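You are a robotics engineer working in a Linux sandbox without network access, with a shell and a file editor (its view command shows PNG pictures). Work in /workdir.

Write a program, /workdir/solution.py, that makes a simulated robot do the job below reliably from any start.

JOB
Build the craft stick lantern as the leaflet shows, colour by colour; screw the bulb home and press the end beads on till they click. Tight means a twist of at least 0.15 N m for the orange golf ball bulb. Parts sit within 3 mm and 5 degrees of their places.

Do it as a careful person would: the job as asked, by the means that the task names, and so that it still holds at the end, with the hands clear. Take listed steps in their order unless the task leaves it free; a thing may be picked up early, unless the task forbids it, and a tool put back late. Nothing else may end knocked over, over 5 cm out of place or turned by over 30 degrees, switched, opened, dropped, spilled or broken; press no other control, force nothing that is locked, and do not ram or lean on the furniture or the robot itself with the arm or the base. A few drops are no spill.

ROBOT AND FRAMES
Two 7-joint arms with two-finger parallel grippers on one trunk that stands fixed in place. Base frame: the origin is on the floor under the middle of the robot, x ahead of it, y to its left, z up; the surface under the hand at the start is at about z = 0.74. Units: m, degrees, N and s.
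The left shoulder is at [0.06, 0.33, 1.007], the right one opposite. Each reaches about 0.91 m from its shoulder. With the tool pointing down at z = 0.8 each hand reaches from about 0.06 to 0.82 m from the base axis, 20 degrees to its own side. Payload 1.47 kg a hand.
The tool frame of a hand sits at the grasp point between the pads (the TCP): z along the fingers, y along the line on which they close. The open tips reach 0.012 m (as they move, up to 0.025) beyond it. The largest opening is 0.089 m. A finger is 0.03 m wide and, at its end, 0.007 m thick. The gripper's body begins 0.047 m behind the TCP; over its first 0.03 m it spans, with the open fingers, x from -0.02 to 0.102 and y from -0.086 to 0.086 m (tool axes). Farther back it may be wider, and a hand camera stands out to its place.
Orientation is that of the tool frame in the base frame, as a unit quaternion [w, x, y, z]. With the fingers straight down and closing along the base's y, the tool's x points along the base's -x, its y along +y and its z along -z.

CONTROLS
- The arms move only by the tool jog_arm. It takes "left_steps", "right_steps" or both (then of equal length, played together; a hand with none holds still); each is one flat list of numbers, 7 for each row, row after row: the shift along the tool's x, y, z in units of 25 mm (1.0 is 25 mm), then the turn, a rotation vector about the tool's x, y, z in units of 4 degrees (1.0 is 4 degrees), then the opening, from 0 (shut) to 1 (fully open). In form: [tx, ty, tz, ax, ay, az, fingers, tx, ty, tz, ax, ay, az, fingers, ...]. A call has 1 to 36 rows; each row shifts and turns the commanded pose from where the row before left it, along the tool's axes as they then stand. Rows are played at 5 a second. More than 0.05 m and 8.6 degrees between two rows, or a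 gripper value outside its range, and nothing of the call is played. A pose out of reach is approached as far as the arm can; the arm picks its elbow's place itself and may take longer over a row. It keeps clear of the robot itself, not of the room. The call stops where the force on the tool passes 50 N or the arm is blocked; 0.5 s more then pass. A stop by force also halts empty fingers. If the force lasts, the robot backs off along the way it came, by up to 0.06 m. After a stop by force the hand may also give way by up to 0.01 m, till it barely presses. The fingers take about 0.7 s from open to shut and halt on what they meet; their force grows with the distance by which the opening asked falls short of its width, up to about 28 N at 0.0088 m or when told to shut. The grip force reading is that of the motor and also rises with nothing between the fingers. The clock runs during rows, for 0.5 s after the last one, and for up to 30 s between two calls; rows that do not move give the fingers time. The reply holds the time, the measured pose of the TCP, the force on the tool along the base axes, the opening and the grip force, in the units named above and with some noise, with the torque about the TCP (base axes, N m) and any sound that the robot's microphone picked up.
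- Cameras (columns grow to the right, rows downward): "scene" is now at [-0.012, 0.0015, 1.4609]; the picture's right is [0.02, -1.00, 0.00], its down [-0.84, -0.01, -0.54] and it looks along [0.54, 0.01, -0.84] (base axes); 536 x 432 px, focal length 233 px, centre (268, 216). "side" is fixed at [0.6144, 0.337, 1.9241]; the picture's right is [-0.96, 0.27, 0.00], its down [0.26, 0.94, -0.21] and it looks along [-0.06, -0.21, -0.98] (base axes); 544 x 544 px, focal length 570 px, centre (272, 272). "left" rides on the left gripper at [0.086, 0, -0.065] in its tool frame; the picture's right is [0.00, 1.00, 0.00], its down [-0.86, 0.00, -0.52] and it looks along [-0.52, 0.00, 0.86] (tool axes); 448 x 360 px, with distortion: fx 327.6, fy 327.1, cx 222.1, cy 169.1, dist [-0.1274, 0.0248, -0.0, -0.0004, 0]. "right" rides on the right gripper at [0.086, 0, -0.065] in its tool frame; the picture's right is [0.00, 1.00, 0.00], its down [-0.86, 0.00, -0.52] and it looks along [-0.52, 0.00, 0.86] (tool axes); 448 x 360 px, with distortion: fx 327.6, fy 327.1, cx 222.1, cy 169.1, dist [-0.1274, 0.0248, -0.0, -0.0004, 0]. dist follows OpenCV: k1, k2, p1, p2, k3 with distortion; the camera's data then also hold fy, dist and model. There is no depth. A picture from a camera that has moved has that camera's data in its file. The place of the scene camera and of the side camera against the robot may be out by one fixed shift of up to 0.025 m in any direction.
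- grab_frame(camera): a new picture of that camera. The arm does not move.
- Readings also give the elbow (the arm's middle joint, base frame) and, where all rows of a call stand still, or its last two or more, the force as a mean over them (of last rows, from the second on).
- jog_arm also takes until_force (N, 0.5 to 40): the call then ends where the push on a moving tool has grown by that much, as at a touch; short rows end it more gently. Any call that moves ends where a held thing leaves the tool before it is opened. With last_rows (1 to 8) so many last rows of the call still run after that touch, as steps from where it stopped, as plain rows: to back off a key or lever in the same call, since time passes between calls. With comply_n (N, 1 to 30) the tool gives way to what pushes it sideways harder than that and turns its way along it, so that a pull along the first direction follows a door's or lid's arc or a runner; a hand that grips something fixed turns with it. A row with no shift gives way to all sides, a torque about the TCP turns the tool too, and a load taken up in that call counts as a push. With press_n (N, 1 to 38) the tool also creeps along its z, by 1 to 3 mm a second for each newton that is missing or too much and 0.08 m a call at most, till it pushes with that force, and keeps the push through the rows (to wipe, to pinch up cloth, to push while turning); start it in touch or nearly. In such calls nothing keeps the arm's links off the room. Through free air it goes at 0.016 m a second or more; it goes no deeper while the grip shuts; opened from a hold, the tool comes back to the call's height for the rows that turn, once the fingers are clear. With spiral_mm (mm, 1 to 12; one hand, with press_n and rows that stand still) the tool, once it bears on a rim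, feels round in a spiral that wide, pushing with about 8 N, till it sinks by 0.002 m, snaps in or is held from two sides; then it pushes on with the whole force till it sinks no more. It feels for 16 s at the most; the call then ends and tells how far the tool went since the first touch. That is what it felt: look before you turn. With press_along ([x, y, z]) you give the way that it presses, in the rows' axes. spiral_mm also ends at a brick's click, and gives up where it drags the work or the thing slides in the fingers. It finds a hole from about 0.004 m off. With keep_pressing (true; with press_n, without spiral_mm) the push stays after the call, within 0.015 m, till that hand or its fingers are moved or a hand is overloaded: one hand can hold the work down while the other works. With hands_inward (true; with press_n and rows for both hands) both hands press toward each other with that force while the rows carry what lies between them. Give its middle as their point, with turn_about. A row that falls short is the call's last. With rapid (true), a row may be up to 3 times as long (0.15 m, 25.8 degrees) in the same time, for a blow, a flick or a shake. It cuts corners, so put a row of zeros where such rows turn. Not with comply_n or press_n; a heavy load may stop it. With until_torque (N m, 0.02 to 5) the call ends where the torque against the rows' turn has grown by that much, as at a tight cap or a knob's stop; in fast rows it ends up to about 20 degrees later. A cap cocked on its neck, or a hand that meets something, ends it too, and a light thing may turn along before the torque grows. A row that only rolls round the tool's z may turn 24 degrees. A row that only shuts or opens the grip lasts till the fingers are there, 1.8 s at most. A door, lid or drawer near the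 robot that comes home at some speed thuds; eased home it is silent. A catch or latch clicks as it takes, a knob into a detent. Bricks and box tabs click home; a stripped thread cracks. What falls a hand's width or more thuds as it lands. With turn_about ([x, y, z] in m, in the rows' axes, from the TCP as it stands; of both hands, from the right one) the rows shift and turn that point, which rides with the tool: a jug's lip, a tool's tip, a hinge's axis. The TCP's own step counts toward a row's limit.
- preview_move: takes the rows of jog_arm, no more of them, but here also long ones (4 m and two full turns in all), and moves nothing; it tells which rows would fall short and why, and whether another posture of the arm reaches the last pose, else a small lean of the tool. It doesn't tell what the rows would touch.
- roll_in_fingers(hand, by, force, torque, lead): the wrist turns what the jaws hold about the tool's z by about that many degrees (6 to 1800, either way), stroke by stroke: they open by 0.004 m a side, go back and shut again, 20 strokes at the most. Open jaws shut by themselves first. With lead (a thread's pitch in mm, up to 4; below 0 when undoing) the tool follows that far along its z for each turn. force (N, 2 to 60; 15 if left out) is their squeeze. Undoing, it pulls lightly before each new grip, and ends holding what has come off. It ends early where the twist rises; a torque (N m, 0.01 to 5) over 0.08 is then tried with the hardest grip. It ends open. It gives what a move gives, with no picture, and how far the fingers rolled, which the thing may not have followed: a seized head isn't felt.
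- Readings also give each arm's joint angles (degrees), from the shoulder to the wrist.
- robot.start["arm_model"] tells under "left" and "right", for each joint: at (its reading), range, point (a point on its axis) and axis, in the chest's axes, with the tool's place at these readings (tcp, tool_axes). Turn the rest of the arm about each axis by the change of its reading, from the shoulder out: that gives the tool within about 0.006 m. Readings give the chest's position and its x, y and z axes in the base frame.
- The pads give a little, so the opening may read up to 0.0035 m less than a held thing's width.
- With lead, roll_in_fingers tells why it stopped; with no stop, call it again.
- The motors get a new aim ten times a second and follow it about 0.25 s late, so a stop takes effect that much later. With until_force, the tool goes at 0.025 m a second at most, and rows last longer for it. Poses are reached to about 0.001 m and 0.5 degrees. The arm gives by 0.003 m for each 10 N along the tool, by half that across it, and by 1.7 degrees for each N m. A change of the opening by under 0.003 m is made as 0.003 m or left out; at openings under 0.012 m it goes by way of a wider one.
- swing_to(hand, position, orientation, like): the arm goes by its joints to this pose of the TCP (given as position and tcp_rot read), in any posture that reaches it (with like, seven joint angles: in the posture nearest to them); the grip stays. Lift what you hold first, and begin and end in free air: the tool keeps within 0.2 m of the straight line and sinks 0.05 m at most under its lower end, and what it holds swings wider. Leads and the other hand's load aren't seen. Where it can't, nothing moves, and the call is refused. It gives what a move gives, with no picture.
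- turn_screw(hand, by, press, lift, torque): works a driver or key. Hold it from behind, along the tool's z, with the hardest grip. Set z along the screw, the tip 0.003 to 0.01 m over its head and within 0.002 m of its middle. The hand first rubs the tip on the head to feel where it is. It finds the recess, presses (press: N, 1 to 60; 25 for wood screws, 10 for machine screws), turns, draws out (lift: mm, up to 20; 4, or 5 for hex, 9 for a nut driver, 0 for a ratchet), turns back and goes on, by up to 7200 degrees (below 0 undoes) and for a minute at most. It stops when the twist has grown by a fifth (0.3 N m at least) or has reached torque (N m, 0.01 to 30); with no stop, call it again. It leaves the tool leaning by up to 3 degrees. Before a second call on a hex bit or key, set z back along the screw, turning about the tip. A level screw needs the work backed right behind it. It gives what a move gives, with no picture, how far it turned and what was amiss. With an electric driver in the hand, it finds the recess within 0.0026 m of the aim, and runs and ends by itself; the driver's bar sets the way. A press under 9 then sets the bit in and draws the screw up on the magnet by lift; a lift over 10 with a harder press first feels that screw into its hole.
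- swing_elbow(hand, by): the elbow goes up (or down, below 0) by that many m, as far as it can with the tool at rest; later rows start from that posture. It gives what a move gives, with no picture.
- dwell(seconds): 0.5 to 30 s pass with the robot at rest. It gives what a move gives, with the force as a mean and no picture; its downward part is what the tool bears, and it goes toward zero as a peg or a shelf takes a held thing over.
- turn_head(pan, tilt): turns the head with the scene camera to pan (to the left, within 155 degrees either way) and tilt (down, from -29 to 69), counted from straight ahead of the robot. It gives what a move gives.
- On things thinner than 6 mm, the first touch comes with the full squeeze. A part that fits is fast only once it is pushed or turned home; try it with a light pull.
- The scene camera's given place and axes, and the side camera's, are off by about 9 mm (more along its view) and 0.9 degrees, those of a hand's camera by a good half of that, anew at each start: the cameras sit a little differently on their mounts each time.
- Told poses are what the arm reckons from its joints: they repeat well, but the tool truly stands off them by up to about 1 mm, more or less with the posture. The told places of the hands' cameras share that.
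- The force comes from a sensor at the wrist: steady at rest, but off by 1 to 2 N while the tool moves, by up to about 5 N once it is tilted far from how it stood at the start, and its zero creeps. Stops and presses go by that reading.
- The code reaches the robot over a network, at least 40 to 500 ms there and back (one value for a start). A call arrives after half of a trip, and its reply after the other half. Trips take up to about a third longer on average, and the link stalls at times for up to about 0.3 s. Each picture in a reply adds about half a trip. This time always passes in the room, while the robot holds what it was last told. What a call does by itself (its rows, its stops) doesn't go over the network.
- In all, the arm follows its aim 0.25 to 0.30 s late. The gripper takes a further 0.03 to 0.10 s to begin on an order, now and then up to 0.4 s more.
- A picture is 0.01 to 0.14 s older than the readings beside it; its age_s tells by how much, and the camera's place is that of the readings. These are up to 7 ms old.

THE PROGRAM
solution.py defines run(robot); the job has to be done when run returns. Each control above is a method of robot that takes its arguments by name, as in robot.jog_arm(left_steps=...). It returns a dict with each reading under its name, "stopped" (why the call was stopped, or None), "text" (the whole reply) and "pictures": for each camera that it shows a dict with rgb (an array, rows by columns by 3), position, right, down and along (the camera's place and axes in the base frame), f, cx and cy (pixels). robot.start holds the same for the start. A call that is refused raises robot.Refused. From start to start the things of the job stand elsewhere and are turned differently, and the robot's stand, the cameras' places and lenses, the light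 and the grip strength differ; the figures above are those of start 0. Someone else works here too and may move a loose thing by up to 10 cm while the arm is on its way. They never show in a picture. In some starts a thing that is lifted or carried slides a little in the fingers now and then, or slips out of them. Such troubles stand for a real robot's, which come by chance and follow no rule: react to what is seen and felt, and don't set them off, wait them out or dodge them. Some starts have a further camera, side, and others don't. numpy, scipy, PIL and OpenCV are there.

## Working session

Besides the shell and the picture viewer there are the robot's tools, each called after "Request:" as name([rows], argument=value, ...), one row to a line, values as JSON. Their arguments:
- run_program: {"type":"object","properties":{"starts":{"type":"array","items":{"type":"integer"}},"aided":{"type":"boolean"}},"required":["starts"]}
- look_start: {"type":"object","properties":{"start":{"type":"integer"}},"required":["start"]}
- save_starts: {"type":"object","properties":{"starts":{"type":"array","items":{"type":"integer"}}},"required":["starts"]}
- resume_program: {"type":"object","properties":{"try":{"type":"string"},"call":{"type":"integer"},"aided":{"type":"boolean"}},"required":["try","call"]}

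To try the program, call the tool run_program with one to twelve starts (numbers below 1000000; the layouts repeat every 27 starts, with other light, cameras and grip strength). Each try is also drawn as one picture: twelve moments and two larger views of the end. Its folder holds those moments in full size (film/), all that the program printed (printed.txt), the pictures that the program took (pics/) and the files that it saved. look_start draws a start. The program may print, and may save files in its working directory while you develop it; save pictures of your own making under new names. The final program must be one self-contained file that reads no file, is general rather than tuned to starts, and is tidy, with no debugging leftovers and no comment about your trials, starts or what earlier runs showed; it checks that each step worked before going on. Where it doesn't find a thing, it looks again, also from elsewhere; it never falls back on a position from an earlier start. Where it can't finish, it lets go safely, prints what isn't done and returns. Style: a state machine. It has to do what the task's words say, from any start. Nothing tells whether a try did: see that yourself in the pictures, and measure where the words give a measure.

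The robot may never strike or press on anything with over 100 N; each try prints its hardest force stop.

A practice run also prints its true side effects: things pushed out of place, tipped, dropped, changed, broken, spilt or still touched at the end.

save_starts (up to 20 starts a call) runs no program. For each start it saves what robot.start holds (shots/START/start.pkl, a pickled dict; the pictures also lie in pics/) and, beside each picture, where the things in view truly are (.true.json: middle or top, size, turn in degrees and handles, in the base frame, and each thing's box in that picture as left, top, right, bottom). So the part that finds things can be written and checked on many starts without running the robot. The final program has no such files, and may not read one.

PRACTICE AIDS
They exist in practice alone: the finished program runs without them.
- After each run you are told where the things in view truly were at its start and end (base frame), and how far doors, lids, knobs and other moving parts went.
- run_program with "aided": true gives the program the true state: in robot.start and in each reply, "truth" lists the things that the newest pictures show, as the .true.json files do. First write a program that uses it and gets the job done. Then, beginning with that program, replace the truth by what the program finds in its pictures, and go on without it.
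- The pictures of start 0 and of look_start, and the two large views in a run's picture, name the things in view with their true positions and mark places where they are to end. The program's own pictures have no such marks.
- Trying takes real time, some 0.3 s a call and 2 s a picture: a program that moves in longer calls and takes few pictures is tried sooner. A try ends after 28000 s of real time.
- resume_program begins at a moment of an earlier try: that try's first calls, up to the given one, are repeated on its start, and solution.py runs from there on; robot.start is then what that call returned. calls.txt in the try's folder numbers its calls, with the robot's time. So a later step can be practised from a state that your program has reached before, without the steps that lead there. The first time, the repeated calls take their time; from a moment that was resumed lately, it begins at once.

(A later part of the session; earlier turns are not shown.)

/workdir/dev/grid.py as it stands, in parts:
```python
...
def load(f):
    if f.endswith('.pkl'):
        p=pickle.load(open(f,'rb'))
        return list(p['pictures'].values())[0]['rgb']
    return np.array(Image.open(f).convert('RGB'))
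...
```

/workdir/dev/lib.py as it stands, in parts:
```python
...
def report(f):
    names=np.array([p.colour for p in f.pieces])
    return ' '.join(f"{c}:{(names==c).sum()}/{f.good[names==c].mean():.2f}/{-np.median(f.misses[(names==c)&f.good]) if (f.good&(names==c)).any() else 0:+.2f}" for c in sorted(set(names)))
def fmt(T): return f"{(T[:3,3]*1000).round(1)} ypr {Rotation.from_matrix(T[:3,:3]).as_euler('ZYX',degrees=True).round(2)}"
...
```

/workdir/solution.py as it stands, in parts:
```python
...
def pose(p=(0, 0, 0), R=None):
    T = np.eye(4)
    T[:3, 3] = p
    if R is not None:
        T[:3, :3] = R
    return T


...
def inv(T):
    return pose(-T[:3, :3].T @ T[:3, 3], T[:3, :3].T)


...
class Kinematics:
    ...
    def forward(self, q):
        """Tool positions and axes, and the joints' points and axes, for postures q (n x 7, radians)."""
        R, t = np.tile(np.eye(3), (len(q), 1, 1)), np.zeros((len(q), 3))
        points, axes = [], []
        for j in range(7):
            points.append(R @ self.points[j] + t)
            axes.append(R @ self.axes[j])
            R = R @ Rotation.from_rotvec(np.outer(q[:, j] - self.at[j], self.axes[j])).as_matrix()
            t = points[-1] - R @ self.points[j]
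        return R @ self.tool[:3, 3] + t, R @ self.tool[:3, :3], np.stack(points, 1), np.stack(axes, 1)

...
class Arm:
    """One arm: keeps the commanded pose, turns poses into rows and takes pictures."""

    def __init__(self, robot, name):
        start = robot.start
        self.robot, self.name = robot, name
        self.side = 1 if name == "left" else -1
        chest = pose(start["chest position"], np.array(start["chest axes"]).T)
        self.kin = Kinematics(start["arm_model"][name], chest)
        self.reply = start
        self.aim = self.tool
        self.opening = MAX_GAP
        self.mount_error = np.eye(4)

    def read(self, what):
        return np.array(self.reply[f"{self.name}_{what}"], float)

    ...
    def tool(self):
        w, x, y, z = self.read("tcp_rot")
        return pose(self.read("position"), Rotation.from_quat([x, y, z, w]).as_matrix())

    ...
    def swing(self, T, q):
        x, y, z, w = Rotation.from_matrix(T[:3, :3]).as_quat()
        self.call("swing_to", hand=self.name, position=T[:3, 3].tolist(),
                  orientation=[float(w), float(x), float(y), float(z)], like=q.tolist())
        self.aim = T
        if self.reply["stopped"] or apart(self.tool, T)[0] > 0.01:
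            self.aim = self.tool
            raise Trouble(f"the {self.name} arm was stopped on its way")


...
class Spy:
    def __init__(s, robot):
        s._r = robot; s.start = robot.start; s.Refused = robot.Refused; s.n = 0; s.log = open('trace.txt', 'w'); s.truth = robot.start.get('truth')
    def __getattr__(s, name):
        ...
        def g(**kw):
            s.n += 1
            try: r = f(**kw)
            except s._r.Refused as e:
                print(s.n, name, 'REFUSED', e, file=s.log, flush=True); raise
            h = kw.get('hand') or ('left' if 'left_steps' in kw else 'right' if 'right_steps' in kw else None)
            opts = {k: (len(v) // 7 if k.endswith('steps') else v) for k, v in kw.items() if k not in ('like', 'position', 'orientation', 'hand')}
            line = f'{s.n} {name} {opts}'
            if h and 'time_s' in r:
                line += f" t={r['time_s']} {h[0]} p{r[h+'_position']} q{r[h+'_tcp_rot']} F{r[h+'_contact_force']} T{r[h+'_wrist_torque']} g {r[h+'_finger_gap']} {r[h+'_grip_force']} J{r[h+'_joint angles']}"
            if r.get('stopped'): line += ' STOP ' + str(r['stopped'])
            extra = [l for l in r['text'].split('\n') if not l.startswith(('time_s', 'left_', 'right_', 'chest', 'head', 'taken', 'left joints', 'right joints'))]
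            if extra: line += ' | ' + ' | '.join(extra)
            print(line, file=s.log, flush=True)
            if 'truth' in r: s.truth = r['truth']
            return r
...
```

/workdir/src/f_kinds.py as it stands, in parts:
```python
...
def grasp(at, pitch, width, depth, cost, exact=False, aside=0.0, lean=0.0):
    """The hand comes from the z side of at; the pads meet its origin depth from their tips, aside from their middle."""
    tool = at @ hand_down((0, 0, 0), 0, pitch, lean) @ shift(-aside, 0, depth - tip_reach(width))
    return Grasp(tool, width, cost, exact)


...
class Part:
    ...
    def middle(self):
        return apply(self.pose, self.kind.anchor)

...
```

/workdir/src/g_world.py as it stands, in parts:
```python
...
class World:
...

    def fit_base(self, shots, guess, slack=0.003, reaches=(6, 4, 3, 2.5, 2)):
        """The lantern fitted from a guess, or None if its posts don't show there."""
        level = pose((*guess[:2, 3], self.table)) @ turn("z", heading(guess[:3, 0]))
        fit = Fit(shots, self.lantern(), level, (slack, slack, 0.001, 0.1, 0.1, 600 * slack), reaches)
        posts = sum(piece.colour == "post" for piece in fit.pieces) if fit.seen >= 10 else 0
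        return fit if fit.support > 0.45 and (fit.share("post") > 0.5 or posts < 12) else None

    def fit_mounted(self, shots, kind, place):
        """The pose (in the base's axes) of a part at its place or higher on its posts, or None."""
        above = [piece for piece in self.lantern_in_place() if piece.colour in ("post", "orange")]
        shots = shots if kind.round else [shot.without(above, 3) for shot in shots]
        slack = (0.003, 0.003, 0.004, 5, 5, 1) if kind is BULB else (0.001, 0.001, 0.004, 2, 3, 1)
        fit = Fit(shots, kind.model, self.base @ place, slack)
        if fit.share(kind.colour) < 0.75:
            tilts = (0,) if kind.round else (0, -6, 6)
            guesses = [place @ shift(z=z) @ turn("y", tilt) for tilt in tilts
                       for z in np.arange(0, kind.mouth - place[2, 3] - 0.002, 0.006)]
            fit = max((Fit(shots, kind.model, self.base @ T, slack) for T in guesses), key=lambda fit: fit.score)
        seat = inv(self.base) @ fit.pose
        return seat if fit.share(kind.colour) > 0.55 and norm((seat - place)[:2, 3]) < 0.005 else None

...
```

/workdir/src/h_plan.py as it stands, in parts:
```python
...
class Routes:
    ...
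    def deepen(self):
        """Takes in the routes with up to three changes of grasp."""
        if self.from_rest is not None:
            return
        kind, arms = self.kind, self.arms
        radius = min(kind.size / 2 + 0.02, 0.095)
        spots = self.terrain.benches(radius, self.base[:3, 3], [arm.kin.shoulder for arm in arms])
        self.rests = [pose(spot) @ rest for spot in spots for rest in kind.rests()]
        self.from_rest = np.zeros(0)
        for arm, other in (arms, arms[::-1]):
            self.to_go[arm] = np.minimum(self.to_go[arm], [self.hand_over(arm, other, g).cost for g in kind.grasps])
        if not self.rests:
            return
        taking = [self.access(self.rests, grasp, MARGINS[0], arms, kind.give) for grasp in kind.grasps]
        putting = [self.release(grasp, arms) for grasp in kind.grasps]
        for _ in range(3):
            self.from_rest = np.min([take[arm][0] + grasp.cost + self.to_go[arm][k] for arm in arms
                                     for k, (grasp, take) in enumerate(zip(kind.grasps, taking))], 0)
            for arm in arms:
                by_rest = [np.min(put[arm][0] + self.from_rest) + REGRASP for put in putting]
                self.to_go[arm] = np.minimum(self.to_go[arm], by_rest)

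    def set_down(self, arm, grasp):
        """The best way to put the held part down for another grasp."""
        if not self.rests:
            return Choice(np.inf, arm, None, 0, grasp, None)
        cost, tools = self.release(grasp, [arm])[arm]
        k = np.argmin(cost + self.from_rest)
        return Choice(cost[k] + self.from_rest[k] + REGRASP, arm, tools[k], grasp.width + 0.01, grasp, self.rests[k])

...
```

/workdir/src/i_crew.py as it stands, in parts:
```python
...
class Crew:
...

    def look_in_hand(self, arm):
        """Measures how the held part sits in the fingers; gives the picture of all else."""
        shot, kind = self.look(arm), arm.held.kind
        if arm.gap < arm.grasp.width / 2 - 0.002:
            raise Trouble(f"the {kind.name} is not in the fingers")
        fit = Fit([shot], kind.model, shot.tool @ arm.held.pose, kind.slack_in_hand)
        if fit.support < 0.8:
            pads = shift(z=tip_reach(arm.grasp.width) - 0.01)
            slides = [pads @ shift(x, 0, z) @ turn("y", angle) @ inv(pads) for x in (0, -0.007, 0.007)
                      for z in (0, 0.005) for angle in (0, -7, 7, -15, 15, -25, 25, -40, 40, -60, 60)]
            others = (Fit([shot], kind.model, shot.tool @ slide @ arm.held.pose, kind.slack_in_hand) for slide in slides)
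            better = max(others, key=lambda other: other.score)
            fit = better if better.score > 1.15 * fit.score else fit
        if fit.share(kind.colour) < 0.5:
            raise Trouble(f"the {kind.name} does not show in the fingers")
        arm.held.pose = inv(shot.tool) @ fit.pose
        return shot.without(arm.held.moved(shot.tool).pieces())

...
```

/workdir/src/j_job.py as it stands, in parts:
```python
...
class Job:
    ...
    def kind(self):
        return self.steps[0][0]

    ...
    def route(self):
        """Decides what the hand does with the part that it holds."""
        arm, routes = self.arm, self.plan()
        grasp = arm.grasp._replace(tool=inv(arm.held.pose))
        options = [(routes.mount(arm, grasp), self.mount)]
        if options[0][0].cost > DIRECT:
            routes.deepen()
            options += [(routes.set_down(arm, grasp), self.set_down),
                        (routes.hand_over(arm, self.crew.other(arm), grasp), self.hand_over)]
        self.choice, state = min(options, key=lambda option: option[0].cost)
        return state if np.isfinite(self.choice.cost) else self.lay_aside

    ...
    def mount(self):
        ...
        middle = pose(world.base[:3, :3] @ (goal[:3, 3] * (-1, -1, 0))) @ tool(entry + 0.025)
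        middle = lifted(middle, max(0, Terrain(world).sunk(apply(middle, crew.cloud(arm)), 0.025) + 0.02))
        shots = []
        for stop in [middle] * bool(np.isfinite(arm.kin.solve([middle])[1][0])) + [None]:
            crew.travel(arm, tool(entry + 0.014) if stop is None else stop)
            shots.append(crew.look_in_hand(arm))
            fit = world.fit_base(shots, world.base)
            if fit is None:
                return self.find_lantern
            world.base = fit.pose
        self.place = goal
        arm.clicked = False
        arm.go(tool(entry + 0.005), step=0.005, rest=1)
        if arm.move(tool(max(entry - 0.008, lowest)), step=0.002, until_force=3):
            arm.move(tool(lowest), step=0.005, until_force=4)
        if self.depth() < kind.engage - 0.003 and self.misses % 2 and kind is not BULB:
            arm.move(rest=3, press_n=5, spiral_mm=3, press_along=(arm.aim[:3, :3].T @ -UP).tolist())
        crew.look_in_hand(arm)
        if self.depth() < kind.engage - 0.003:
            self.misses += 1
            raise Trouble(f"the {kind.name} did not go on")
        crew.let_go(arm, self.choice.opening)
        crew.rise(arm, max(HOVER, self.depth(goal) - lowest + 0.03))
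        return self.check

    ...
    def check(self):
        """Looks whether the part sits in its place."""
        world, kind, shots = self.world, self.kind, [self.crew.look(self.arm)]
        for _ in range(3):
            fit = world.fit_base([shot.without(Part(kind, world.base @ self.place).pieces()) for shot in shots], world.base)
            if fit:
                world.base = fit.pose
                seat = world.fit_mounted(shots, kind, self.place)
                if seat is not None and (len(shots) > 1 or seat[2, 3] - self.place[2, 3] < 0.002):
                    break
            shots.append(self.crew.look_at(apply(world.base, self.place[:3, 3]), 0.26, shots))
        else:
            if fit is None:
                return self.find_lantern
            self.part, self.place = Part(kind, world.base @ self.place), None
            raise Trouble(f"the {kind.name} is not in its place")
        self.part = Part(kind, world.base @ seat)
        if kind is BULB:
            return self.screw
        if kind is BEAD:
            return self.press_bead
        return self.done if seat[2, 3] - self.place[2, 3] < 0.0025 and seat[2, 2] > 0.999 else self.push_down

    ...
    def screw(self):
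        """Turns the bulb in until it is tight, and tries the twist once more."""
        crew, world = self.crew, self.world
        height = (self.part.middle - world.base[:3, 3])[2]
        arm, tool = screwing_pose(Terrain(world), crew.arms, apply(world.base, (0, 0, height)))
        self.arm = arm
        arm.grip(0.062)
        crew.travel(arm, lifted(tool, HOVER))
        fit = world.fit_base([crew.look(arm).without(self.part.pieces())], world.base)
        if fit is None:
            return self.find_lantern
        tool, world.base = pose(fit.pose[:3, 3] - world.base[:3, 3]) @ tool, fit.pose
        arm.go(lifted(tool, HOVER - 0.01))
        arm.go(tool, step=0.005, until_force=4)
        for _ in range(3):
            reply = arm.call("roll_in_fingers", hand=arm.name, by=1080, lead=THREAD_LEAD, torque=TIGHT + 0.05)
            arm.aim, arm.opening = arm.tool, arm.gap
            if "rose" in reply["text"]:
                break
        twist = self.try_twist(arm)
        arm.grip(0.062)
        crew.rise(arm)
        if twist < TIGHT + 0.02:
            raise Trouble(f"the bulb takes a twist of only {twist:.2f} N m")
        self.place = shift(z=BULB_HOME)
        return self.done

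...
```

```bash
cd /workdir && cat > dev/harness.py <<'E'


import pickle, time, zlib, os, functools, traceback
np.set_printoptions(precision=4, suppress=True, linewidth=170)
def fmt(T): return 'None' if T is None else f"{(T[:3,3]*1000).round(1)} ypr {Rotation.from_matrix(T[:3,:3]).as_euler('ZYX',degrees=True).round(1)}"
def report(f):
    if f.seen < 10: return 'unseen'
    names=np.array([p.colour for p in f.pieces])
    return f'sc {f.score:.2f} '+' '.join(f"{c}:{(names==c).sum()}/{f.good[names==c].mean():.2f}" for c in sorted(set(names)))
class Spy:
    def __init__(s, robot):
        s._r = robot; s.start = robot.start; s.Refused = robot.Refused; s.n = 0; s.t = 0; s.log = open('trace.txt', 'w'); s.truth = robot.start.get('truth'); s.pics = {}
    def say(s, *a): print(*a, file=s.log, flush=True)
    def __getattr__(s, name):
        f = getattr(s._r, name)
        def g(**kw):
            s.n += 1
            try: r = f(**kw)
            except s._r.Refused as e:
                s.say(s.n, name, 'REFUSED', e); raise
            h = kw.get('hand') or ('left' if 'left_steps' in kw else 'right' if 'right_steps' in kw else None)
            opts = ' '.join(f"{k[:5]}={len(v) // 7 if k.endswith('steps') else v}" for k, v in kw.items() if k not in ('like', 'position', 'orientation', 'hand', 'press_along'))
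            line = f'{s.n} {name[:5]} {opts}'
            if h and 'time_s' in r:
                s.t = r['time_s']; w,x,y,z = r[h+'_tcp_rot']; M = Rotation.from_quat([x,y,z,w]).as_matrix()
                line += f" t={s.t} {h[0]} p{r[h+'_position']} z{M[:,2].round(2)} F{r[h+'_contact_force']} T{r[h+'_wrist_torque']} g {r[h+'_finger_gap']} J{np.round(r[h+'_joint angles']).astype(int)}"
            if r.get('stopped'): line += ' STOP ' + str(r['stopped'])
            extra = [l for l in r['text'].split('\n') if not l.startswith(('time_s', 'left_', 'right_', 'chest', 'head', 'taken', 'left joints', 'right joints', 'stopped'))]
            if extra: line += ' | ' + ' | '.join(extra)
            s.say(line)
            if 'truth' in r: s.truth = r['truth']
            return r
        return g
def snapshot(job):
    w = job.world; P = lambda p: None if p is None else (p.kind.name, p.pose)
    return dict(world=dict(table=w.table, leaflet=w.leaflet, base=w.base, surveyed=w.surveyed), built=[P(p) for p in w.built], parts=[P(p) for p in w.parts],
        votes=zlib.compress(w.votes.astype(np.float16).tobytes(), 1), steps=[(k.name, list(pl)) for k, pl in job.steps],
        arms=[dict({k: getattr(a, k) for k in ('aim', 'opening', 'mount_error', 'parked', 'clicked')}, reply={k: v for k, v in a.reply.items() if k not in ('pictures', 'truth')}, held=P(a.held), grasp=a.grasp and tuple(a.grasp)) for a in job.crew.arms],
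        arm=job.arm and job.arm.name, part=P(job.part), index=w.parts.index(job.part) if job.part in w.parts else None, job=dict(place=job.place, tries=job.tries, misses=job.misses, failed=list(job.failed)))
def restore(job, d):
    K = {k.name: k for k in KINDS}; P = lambda p: None if p is None else Part(K[p[0]], p[1]); w = job.world
    vars(w).update(d['world']); w.built = [P(p) for p in d['built']]; w.parts = [P(p) for p in d['parts']]
    w.votes = np.frombuffer(zlib.decompress(d['votes']), np.float16).reshape(w.votes.shape).astype(np.float32)
    job.steps = [(K[k], pl) for k, pl in d['steps']]; vars(job).update(d['job'])
    for a, e in zip(job.crew.arms, d['arms']):
        vars(a).update(e); a.held = P(e['held']); a.grasp = e['grasp'] and Grasp(*e['grasp'])
        if a.name == d['arm']: job.arm = a
    job.part = P(d['part']) if d['index'] is None else w.parts[d['index']]
STATES = 'survey choose search inspect pick route set_down lay_aside hand_over mount find_lantern check push_down screw press_bead done recover stop'.split()
def run(robot):
    spy = Spy(robot); snaps = []; shots = {}
    if RESUME:
        old = pickle.load(open(RESUME[0], 'rb')); spy.start = dict(old['start']); spy.n = RESUME[1]
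    def wrap_state(name):
        f = getattr(Job, name)
        @functools.wraps(f)
        def g(job):
            snaps.append((spy.n, name, snapshot(job)))
            spy.say('==', name, job.steps[0][0].name if job.steps else '', 'call', spy.n, 't', spy.t, 'tries', job.tries)
            t0 = time.process_time()
            try: nxt = f(job)
            except Trouble as e: spy.say('!!', name, e); raise
            if name == 'survey': spy.say('  base', fmt(job.world.base), [fmt(a.mount_error) for a in job.crew.arms], [(p.kind.name[:3], round(float(p.pose[2, 2]), 1)) for p in job.world.parts if p.pose[2, 2] < 0.9], len(job.world.parts))
            if name == 'inspect': spy.say('  part', fmt(job.part.pose), 'axis', job.part.pose[:3, 2].round(2))
            if name == 'route': spy.say('  choice', round(job.choice.cost, 1), fmt(job.choice.tool))
            if name in ('set_down', 'hand_over', 'search', 'lay_aside', 'find_lantern', 'push_down') and VERBOSE: print(f'[{spy.n}] {name}', job.kind.name)
            if name == 'done' and STOP_AFTER and len(job.world.built) >= STOP_AFTER: return None
            return nxt
        setattr(Job, name, g)
    for name in STATES: wrap_state(name)
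    def after(cls, name, tell):
        f = getattr(cls, name)
        def g(*a, **k):
            r = f(*a, **k); tell(r, *a); return r
        setattr(cls, name, g)
    after(Crew, 'look', lambda r, c, arm: shots.__setitem__(spy.n, (arm.name, arm.tool[:3, 3], arm.gap, spy.truth)))
    after(Crew, 'look_in_hand', lambda r, c, arm: spy.say('  held', fmt(arm.held.pose), 'world', fmt(r.tool @ arm.held.pose), 'rel', fmt(inv(c.world.base) @ r.tool @ arm.held.pose)))
    after(World, 'fit_base', lambda r, w, *a: len(a) == 2 and spy.say('  base', r and fmt(r.pose), r and report(r)))
    after(World, 'fit_mounted', lambda r, w, sh, k, place: spy.say('  seat', r is not None and fmt(inv(place) @ r)))
    after(Routes, 'pick', lambda c, r, part, *a: spy.say('  pickplan', part.middle.round(3), round(c.cost, 1), c.arm and c.arm.name, c.grasp and c.grasp.exact, c.tool is not None and c.tool[:3, 2].round(2)))
    after(Job, 'try_twist', lambda r, *a: spy.say('  twist', r))
    job = Job(spy)
    if RESUME:
        n, name, d = [s for s in old['snaps'] if s[0] == RESUME[1] and s[1] == RESUME[2]][0]
        restore(job, d); job.survey = getattr(job, name)
    try: job.run()
    except Exception:
        spy.say(traceback.format_exc()); print(traceback.format_exc()[-700:])
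    finally:
        pickle.dump(dict(snaps=snaps, shots=shots, start={k: v for k, v in spy.start.items() if k != 'pictures'}), open('snaps.pkl', 'wb'))
        print('calls', spy.n, 'time', spy.t, 'built', len(job.world.built))
E
cat > dev/build.sh <<'E'
#!/bin/bash
# usage: build.sh [python assignments]
cd /workdir
{ cat src/*.py; echo; echo "RESUME=None; STOP_AFTER=0; VERBOSE=1"; echo "$1"; cat dev/harness.py; } > solution.py
python -c "import ast;ast.parse(open('solution.py').read())" && python -m pyflakes solution.py 2>/dev/null | grep -v redefinition | head
E
chmod +x dev/build.sh; dev/build.sh "STOP_AFTER=3"
```

```text
(no output)
```

Request:
run_program(starts=[1,9])

```text
start 1: the program ran to its end; ended at 623 s after 373 calls; force stops 0; side effects: none; picture: runs/016_start1/film.png
truly, at the start (base frame, m): lantern base middle [0.499, 0.003, 0.813], turned 136.0 degrees; green slat middle [0.592, 0.35, 0.756], turned -84.0 degrees; green slat middle [0.482, -0.245, 0.752], turned 130.0 degrees; yellow slat middle [0.506, 0.34, 0.756], turned -84.0 degrees; yellow slat middle [0.744, 0.287, 0.756], turned -83.0 degrees; red slat middle [0.642, -0.217, 0.756], turned -87.0 degrees; red slat middle [0.635, 0.355, 0.756], turned -84.0 degrees; green slat middle [0.555, -0.222, 0.756], turned -87.0 degrees; green slat middle [0.549, 0.345, 0.756], turned -84.0 degrees; yellow slat middle [0.627, 0.233, 0.756], turned 6.0 degrees; yellow slat middle [0.685, -0.215, 0.756], turned -87.0 degrees; red slat middle [0.678, 0.36, 0.756], turned -84.0 degrees; red slat middle [0.599, -0.219, 0.756], turned -87.0 degrees; handle frame middle [0.772, 0.049, 0.773], turned -96.0 degrees; orange golf ball bulb middle [0.636, -0.327, 0.785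], turned 93.0 degrees; blue end bead middle [0.734, -0.15, 0.757], turned 87.0 degrees
truly, at the end (base frame, m): lantern base middle [0.499, 0.003, 0.813], turned 136.0 degrees; green slat middle [0.592, 0.35, 0.756], turned -84.0 degrees; green slat middle [0.482, -0.245, 0.752], turned 130.0 degrees; yellow slat middle [0.506, 0.34, 0.756], turned -84.0 degrees; yellow slat middle [0.744, 0.287, 0.756], turned -83.0 degrees; red slat middle [0.642, -0.217, 0.756], turned -87.0 degrees; red slat middle [0.635, 0.355, 0.756], turned -84.0 degrees; green slat middle [0.555, -0.222, 0.756], turned -87.0 degrees; green slat middle [0.549, 0.345, 0.756], turned -84.0 degrees; yellow slat middle [0.627, 0.233, 0.756], turned 6.0 degrees; yellow slat middle [0.685, -0.215, 0.756], turned -87.0 degrees; red slat middle [0.678, 0.36, 0.756], turned -84.0 degrees; red slat middle [0.599, -0.219, 0.756], turned -87.0 degrees; handle frame middle [0.772, 0.049, 0.773], turned -96.0 degrees; orange golf ball bulb middle [0.636, -0.327, 0.785], turned 93.0 degrees; blue end bead middle [0.734, -0.15, 0.757], turned 87.0 degrees
pick: the bulb is not where it was
pick: the bulb is not where it was
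pick: the bulb is not where it was
pick: the bulb is not where it was
pick: the bulb is not where it was
pick: the bulb is not where it was
pick: the bulb is not where it was
pick: the bulb is not where it was
pick: the bulb is not where it was
pick: the bulb is not where it was
pick: the bulb is not where it was
pick: the bulb is not where it was
pick: the bulb is not where it was
pick: the bulb is not where it was
pick: the bulb is not where it was
Not done: 1 x bulb.
Not done: 2 x green slat.
Not done: 2 x yellow slat.
Not done: 2 x red slat.
Not done: 2 x green slat.
Not done: 2 x yellow slat.
Not done: 2 x red slat.
Not done: 1 x handle frame.
Not done: 4 x bead.
calls 373 time 623.4 built 0

start 9: the program ran to its end; ended at 220 s after 138 calls; force stops 0; side effects: lantern bulb is still touched; picture: runs/016_start9/film.png
truly, at the start (base frame, m): lantern base middle [0.546, 0.082, 0.813], turned 26.0 degrees; green slat middle [0.648, 0.374, 0.756], turned -87.0 degrees; green slat middle [0.463, -0.152, 0.748], turned -75.0 degrees; yellow slat middle [0.562, 0.37, 0.756], turned -87.0 degrees; yellow slat middle [0.777, 0.381, 0.756], turned -87.0 degrees; red slat middle [0.692, -0.19, 0.756], turned -90.0 degrees; red slat middle [0.691, 0.377, 0.756], turned -87.0 degrees; green slat middle [0.605, -0.19, 0.756], turned -90.0 degrees; green slat middle [0.605, 0.372, 0.756], turned -87.0 degrees; yellow slat middle [0.676, 0.256, 0.756], turned 3.0 degrees; yellow slat middle [0.735, -0.19, 0.756], turned -90.0 degrees; red slat middle [0.734, 0.379, 0.756], turned -87.0 degrees; red slat middle [0.648, -0.19, 0.756], turned -90.0 degrees; handle frame middle [0.866, 0.161, 0.769], turned 142.0 degrees; orange golf ball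 bulb middle [0.626, -0.319, 0.767], turned 18.0 degrees; blue end bead middle [0.834, -0.108, 0.749], turned -13.0 degrees
truly, at the end (base frame, m): lantern base middle [0.546, 0.082, 0.813], turned 26.0 degrees; green slat middle [0.648, 0.374, 0.756], turned -87.0 degrees; green slat middle [0.463, -0.152, 0.748], turned -75.0 degrees; yellow slat middle [0.562, 0.37, 0.756], turned -87.0 degrees; yellow slat middle [0.777, 0.381, 0.756], turned -87.0 degrees; red slat middle [0.692, -0.19, 0.756], turned -90.0 degrees; red slat middle [0.691, 0.377, 0.756], turned -87.0 degrees; green slat middle [0.605, -0.19, 0.756], turned -90.0 degrees; green slat middle [0.605, 0.372, 0.756], turned -87.0 degrees; yellow slat middle [0.676, 0.256, 0.756], turned 3.0 degrees; yellow slat middle [0.735, -0.19, 0.756], turned -90.0 degrees; red slat middle [0.734, 0.379, 0.756], turned -87.0 degrees; red slat middle [0.648, -0.19, 0.756], turned -90.0 degrees; handle frame middle [0.866, 0.161, 0.769], turned 142.0 degrees; orange golf ball bulb middle [0.544, 0.084, 0.927], turned 71.0 degrees; blue end bead middle [0.834, -0.108, 0.749], turned -13.0 degrees
pick: the bulb is not where it was
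mount: the bulb does not show in the fingers
lay_aside: swing_to was refused: it found no way there; nothing moved
lay_aside: swing_to was refused: it found no way there; nothing moved
lay_aside: swing_to was refused: it found no way there; nothing moved
lay_aside: swing_to was refused: it found no way there; nothing moved
lay_aside: swing_to was refused: it found no way there; nothing moved
lay_aside: swing_to was refused: it found no way there; nothing moved
lay_aside: swing_to was refused: it found no way there; nothing moved
lay_aside: swing_to was refused: it found no way there; nothing moved
lay_aside: swing_to was refused: it found no way there; nothing moved
lay_aside: swing_to was refused: it found no way there; nothing moved
lay_aside: swing_to was refused: it found no way there; nothing moved
lay_aside: swing_to was refused: it found no way there; nothing moved
lay_aside: swing_to was refused: it found no way there; nothing moved
Not done: 1 x bulb.
Not done: 2 x green slat.
Not done: 2 x yellow slat.
Not done: 2 x red slat.
Not done: 2 x green slat.
Not done: 2 x yellow slat.
Not done: 2 x red slat.
Not done: 1 x handle frame.
Not done: 4 x bead.
stop: swing_to was refused: it found no way there; nothing moved
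calls 138 time 216.8 built 0
```

```bash
cd /workdir && wc -l src/*.py dev/*.py && cat src/a_geom.py src/b_arm.py
```

```text
    82 src/a_geom.py
   189 src/b_arm.py
   128 src/c_models.py
   227 src/d_vision.py
   134 src/e_find.py
   218 src/f_kinds.py
   187 src/g_world.py
   233 src/h_plan.py
    86 src/i_crew.py
   515 src/j_job.py
    46 dev/base.py
    26 dev/dbg.py
    30 dev/exp1.py
    29 dev/exp2.py
    14 dev/exp3.py
    37 dev/exp4.py
    37 dev/exp5.py
    28 dev/exp6.py
    33 dev/exp7.py
    60 dev/exp8.py
    16 dev/grid.py
    91 dev/harness.py
    17 dev/leaf.py
    51 dev/lib.py
    13 dev/sheet.py
     6 dev/showlog.py
    20 dev/t1.py
    35 dev/t10.py
    16 dev/t11.py
    23 dev/t12.py
    21 dev/t13.py
    17 dev/t14.py
    13 dev/t15.py
    47 dev/t2.py
    45 dev/t3.py
    19 dev/t4.py
    19 dev/t5.py
    13 dev/t6.py
    58 dev/t7.py
    19 dev/t8.py
     6 dev/t9.py
    14 dev/truth.py
  2918 total
import re
from collections import namedtuple
from copy import copy
from functools import lru_cache
from itertools import product

import cv2
import numpy as np
from scipy import ndimage
from scipy.optimize import least_squares
from scipy.spatial import cKDTree
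from scipy.spatial.transform import Rotation

# ---------------------------------------------------------------- poses (4 x 4 matrices, m and degrees)

UP = np.array([0.0, 0.0, 1.0])


def pose(p=(0, 0, 0), R=None):
    T = np.eye(4)
    T[:3, 3] = p
    if R is not None:
        T[:3, :3] = R
    return T


def shift(x=0.0, y=0.0, z=0.0):
    return pose((x, y, z))


def turn(axis, degrees):
    return pose(R=Rotation.from_euler(axis, degrees, degrees=True).as_matrix())


def twist(v):
    """The pose for a shift v[:3] and a rotation vector v[3:] (radians)."""
    return pose(v[:3], cv2.Rodrigues(np.asarray(v[3:], float))[0])


def inv(T):
    return pose(-T[:3, :3].T @ T[:3, 3], T[:3, :3].T)


def apply(T, points):
    return np.asarray(points) @ T[:3, :3].T + T[:3, 3]


def rotvec(T):
    return Rotation.from_matrix(T[:3, :3]).as_rotvec()


def apart(A, B):
    """Distance and angle between two poses."""
    return norm(A[:3, 3] - B[:3, 3]), np.degrees(norm(rotvec(inv(A) @ B)))


def norm(v):
    return np.linalg.norm(v, axis=-1)


def unit(v):
    return v / np.maximum(norm(v), 1e-12)[..., None]


def heading(v):
    return np.degrees(np.arctan2(v[1], v[0]))


def wrap(degrees, period=360):
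    return (degrees + period / 2) % period - period / 2


def frame_from(p, z, x):
    """The pose at p whose z axis is z and whose x axis is as near to x as can be."""
    z = unit(np.asarray(z, float))
    x = unit(x - z * np.dot(x, z))
    return pose(p, np.column_stack([x, np.cross(z, x), z]))


def hand_down(p, yaw, pitch=0.0, roll=0.0):
    """Fingers down with the camera on the side of heading yaw; pitch swings the fingers to that side."""
    return pose(p) @ turn("z", yaw) @ turn("x", 180) @ turn("y", pitch) @ turn("x", roll)


# ---------------------------------------------------------------- the arms

MAX_GAP = 0.089


class Trouble(Exception):
    """A step did not work; the state machine decides what follows."""


class OutOfReach(Trouble):
    """No pose or path was found; nothing has moved."""


class Kinematics:
    """Finds elbow-up postures of one arm for many tool poses at once."""

    def __init__(self, model, chest):
        self.at = np.radians(model["at"])
        self.range = np.array(model["range"], float)
        self.points = apply(chest, model["point"])
        self.axes = unit(np.array(model["axis"]) @ chest[:3, :3].T)
        self.tool = chest @ pose(model["tcp"], np.array(model["tool_axes"]).T)
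        self.crosses = [np.cross(np.eye(3), axis) for axis in self.axes]
        self.shoulder = self.points[0]

    def forward(self, q):
        """Tool poses, and the joints' points and axes, for postures q (n x 7, radians)."""
        R, t = np.tile(np.eye(3), (len(q), 1, 1)), np.zeros((len(q), 3))
        points, axes = [], []
        for j, K in enumerate(self.crosses):
            points.append(R @ self.points[j] + t)
            axes.append(R @ self.axes[j])
            a = (q[:, j] - self.at[j])[:, None, None]
            R = R @ (np.eye(3) + np.sin(a) * K + (1 - np.cos(a)) * (K @ K))
            t = points[-1] - R @ self.points[j]
        T = np.tile(np.eye(4), (len(q), 1, 1))
        T[:, :3, :3], T[:, :3, 3] = R, t
        return T @ self.tool, np.stack(points, 1), np.stack(axes, 1)

    def forearm(self, q):
        """Points along the middle of the forearm and the wrist, for postures in degrees."""
        tool, points, _ = self.forward(np.radians(q))
        joints = [points[:, 3], points[:, 5], tool[:, :3, 3] - 0.25 * tool[:, :3, 2]]
        return np.concatenate([np.linspace(a, b, 8, axis=1) for a, b in zip(joints, joints[1:])], 1)

    def solve(self, poses):
        """Postures (degrees) for the poses, and how awkward each is (infinite if out of reach)."""
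        T = np.array(poses).reshape(-1, 4, 4)
        wrist = T[:, :3, 3] - 0.25 * T[:, :3, 2] - self.shoulder
        q, cost = np.zeros((len(T), 7)), np.full(len(T), np.inf)
        near = (norm(wrist) > 0.15) & (norm(wrist) < 0.75)
        if near.any():
            q[near], cost[near] = self.converge(T[near], wrist[near])
        return q, cost

    def converge(self, T, wrist):
        q = np.tile(np.radians([0, 15, 0, 100, 0, 55, 0]), (len(T), 1))
        q[:, 0] = np.arctan2(wrist[:, 1], wrist[:, 0]) * np.sign(self.axes[0, 2])
        tool, _, axes = self.forward(q)
        q[:, 6] = np.arctan2(np.sum(np.cross(tool[:, :3, 0], T[:, :3, 0]) * axes[:, 6], 1),
                             np.sum(tool[:, :3, 0] * T[:, :3, 0], 1))
        straight = np.array([0, 0, 1.0, 0, 0.35, 0, 0])
        for i in range(20):
            tool, points, axes = self.forward(q)
            p = tool[:, :3, 3]
            spin = np.cross(tool[:, :3, :3], T[:, :3, :3], axis=1).sum(2) / 2
            error = np.hstack([T[:, :3, 3] - p, 0.3 * spin])
            J = np.concatenate([np.cross(axes, p[:, None] - points), 0.3 * axes], 2)
            pull = straight * (2e-3 if i < 10 else 2e-5)
            H = J @ J.transpose(0, 2, 1) + np.diag(pull + (2e-3 if i < 10 else 1e-4))
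            step = np.linalg.solve(H, J @ error[..., None] - (pull * q)[..., None])[..., 0]
            q += step / np.maximum(1, np.abs(step).max(1, keepdims=True) / 0.4)
            q[:, 3] = np.clip(q[:, 3], np.radians(20), np.radians(170))
        q = np.degrees(q)
        q[:, 6] = wrap(q[:, 6])
        margin = np.minimum(q - self.range[:, 0], self.range[:, 1] - q).min(1)
        ok = (np.abs(tool - T).max((1, 2)) < 0.003) & (margin > 12)
        ok &= (q[:, 3] > 32) & (q[:, 3] < 152) & (np.abs(q[:, 4]) < 130)
        cost = (np.maximum(0, 55 - q[:, 3]) / 15) ** 2 + (np.maximum(0, q[:, 3] - 138) / 10) ** 2
        cost += (np.maximum(0, np.abs(q[:, 6]) - 110) / 40) ** 2 + (q[:, 2] / 40) ** 2 + (q[:, 4] / 90) ** 2
        cost += (np.maximum(0, 18 - np.abs(q[:, 5])) / 18) ** 2
        return q, np.where(ok, cost, np.inf)


class Arm:
    """One arm: keeps its commanded pose and turns poses into rows."""

    def __init__(self, robot, name):
        start = robot.start
        self.robot, self.name = robot, name
        self.side = 1 if name == "left" else -1
        chest = pose(start["chest position"], np.array(start["chest axes"]).T)
        self.kin = Kinematics(start["arm_model"][name], chest)
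        self.reply = start
        self.aim = self.tool
        self.opening = MAX_GAP
        self.mount_error = np.eye(4)
        self.parked = False
        self.held = self.grasp = None     # the part in the fingers, in the tool's axes, and how it was taken
        self.clicked = False

    def read(self, what):
        return np.array(self.reply[f"{self.name}_{what}"], float)

    @property
    def tool(self):
        w, x, y, z = self.read("tcp_rot")
        return pose(self.read("position"), Rotation.from_quat([x, y, z, w]).as_matrix())

    @property
    def joints(self):
        return self.read("joint angles")

    @property
    def gap(self):
        return float(self.read("finger_gap"))

    def call(self, control, **arguments):
        try:
            self.reply = getattr(self.robot, control)(**arguments)
        except self.robot.Refused as refusal:
            raise Trouble(f"{control} was refused: {refusal}")
        self.clicked |= bool(re.search(r"heard:.*(snap|click)", self.reply["text"]))
        return self.reply

    def rows_to(self, A, B, step, angle):
        distance, degrees = apart(A, B)
        n = max(1, int(np.ceil(max(distance / step, degrees / angle) - 1e-6)))
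        spin = rotvec(inv(A) @ B) / n
        along = A[:3, :3].T @ (B[:3, 3] - A[:3, 3]) / n
        rows = []
        for _ in range(n):
            rows.append([*(along / 0.025), *(np.degrees(spin) / 4), self.opening / MAX_GAP])
            along = cv2.Rodrigues(spin)[0].T @ along
        return rows

    def move(self, *poses, step=0.03, angle=8.0, opening=None, rest=0, **options):
        """Go straight through the poses; False if the arm was stopped or fell short."""
        if opening is not None:
            self.opening = float(np.clip(opening, 0, MAX_GAP))
        rows, path = [], [self.aim]
        for T in poses:
            rows += self.rows_to(path[-1], T, step, angle)
            path.append(T)
        rows += [[0] * 6 + [self.opening / MAX_GAP]] * rest
        for i in range(0, len(rows), 36):
            steps = [float(v) for row in rows[i:i + 36] for v in row]
            if self.call("jog_arm", **{self.name + "_steps": steps}, **options)["stopped"]:
                break
        distance, degrees = apart(self.tool, path[-1])
        arrived = not self.reply["stopped"] and distance < 0.006 and degrees < 2.5
        self.aim = path[-1] if arrived and "press_n" not in options else self.halted_at(path)
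        return arrived

    def halted_at(self, path):
        """The commanded pose after a halt: on the path, as far along it as the tool got."""
        tool = self.tool
        for A, B in list(zip(path, path[1:]))[-1:]:
            line = B[:3, 3] - A[:3, 3]
            if norm(line) > 0.002 and apart(A, B)[1] < 0.1:
                T = pose(A[:3, 3] + unit(line) * np.dot(unit(line), tool[:3, 3] - A[:3, 3]), A[:3, :3])
                if apart(T, tool)[0] < 0.002:
                    return T
        return tool

    def go(self, T, **options):
        """A straight move that has to arrive."""
        if np.any(np.greater(apart(self.aim, T), (1e-5, 1e-3))) and not self.move(T, **options):
            raise Trouble(f"the {self.name} hand did not get through: {self.reply['stopped'] or 'out of reach'}")

    def settle(self):
        self.move(rest=1)
        if np.any(np.greater(apart(self.aim, self.tool), (0.0015, 0.9))) and norm(self.read("contact_force")) < 6:
            self.aim = self.tool

    def grip(self, opening):
        if abs(opening - self.opening) > 1e-4:
            self.move(opening=opening, rest=1)

    def swing(self, T, q):
        x, y, z, w = Rotation.from_matrix(T[:3, :3]).as_quat()
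        self.call("swing_to", hand=self.name, position=T[:3, 3].tolist(),
                  orientation=[float(w), float(x), float(y), float(z)], like=q.tolist())
        self.aim = T
        if self.reply["stopped"] or apart(self.tool, T)[0] > 0.01:
            self.aim = self.tool
            raise Trouble(f"the {self.name} arm was stopped on its way: {self.reply['stopped']}")
```

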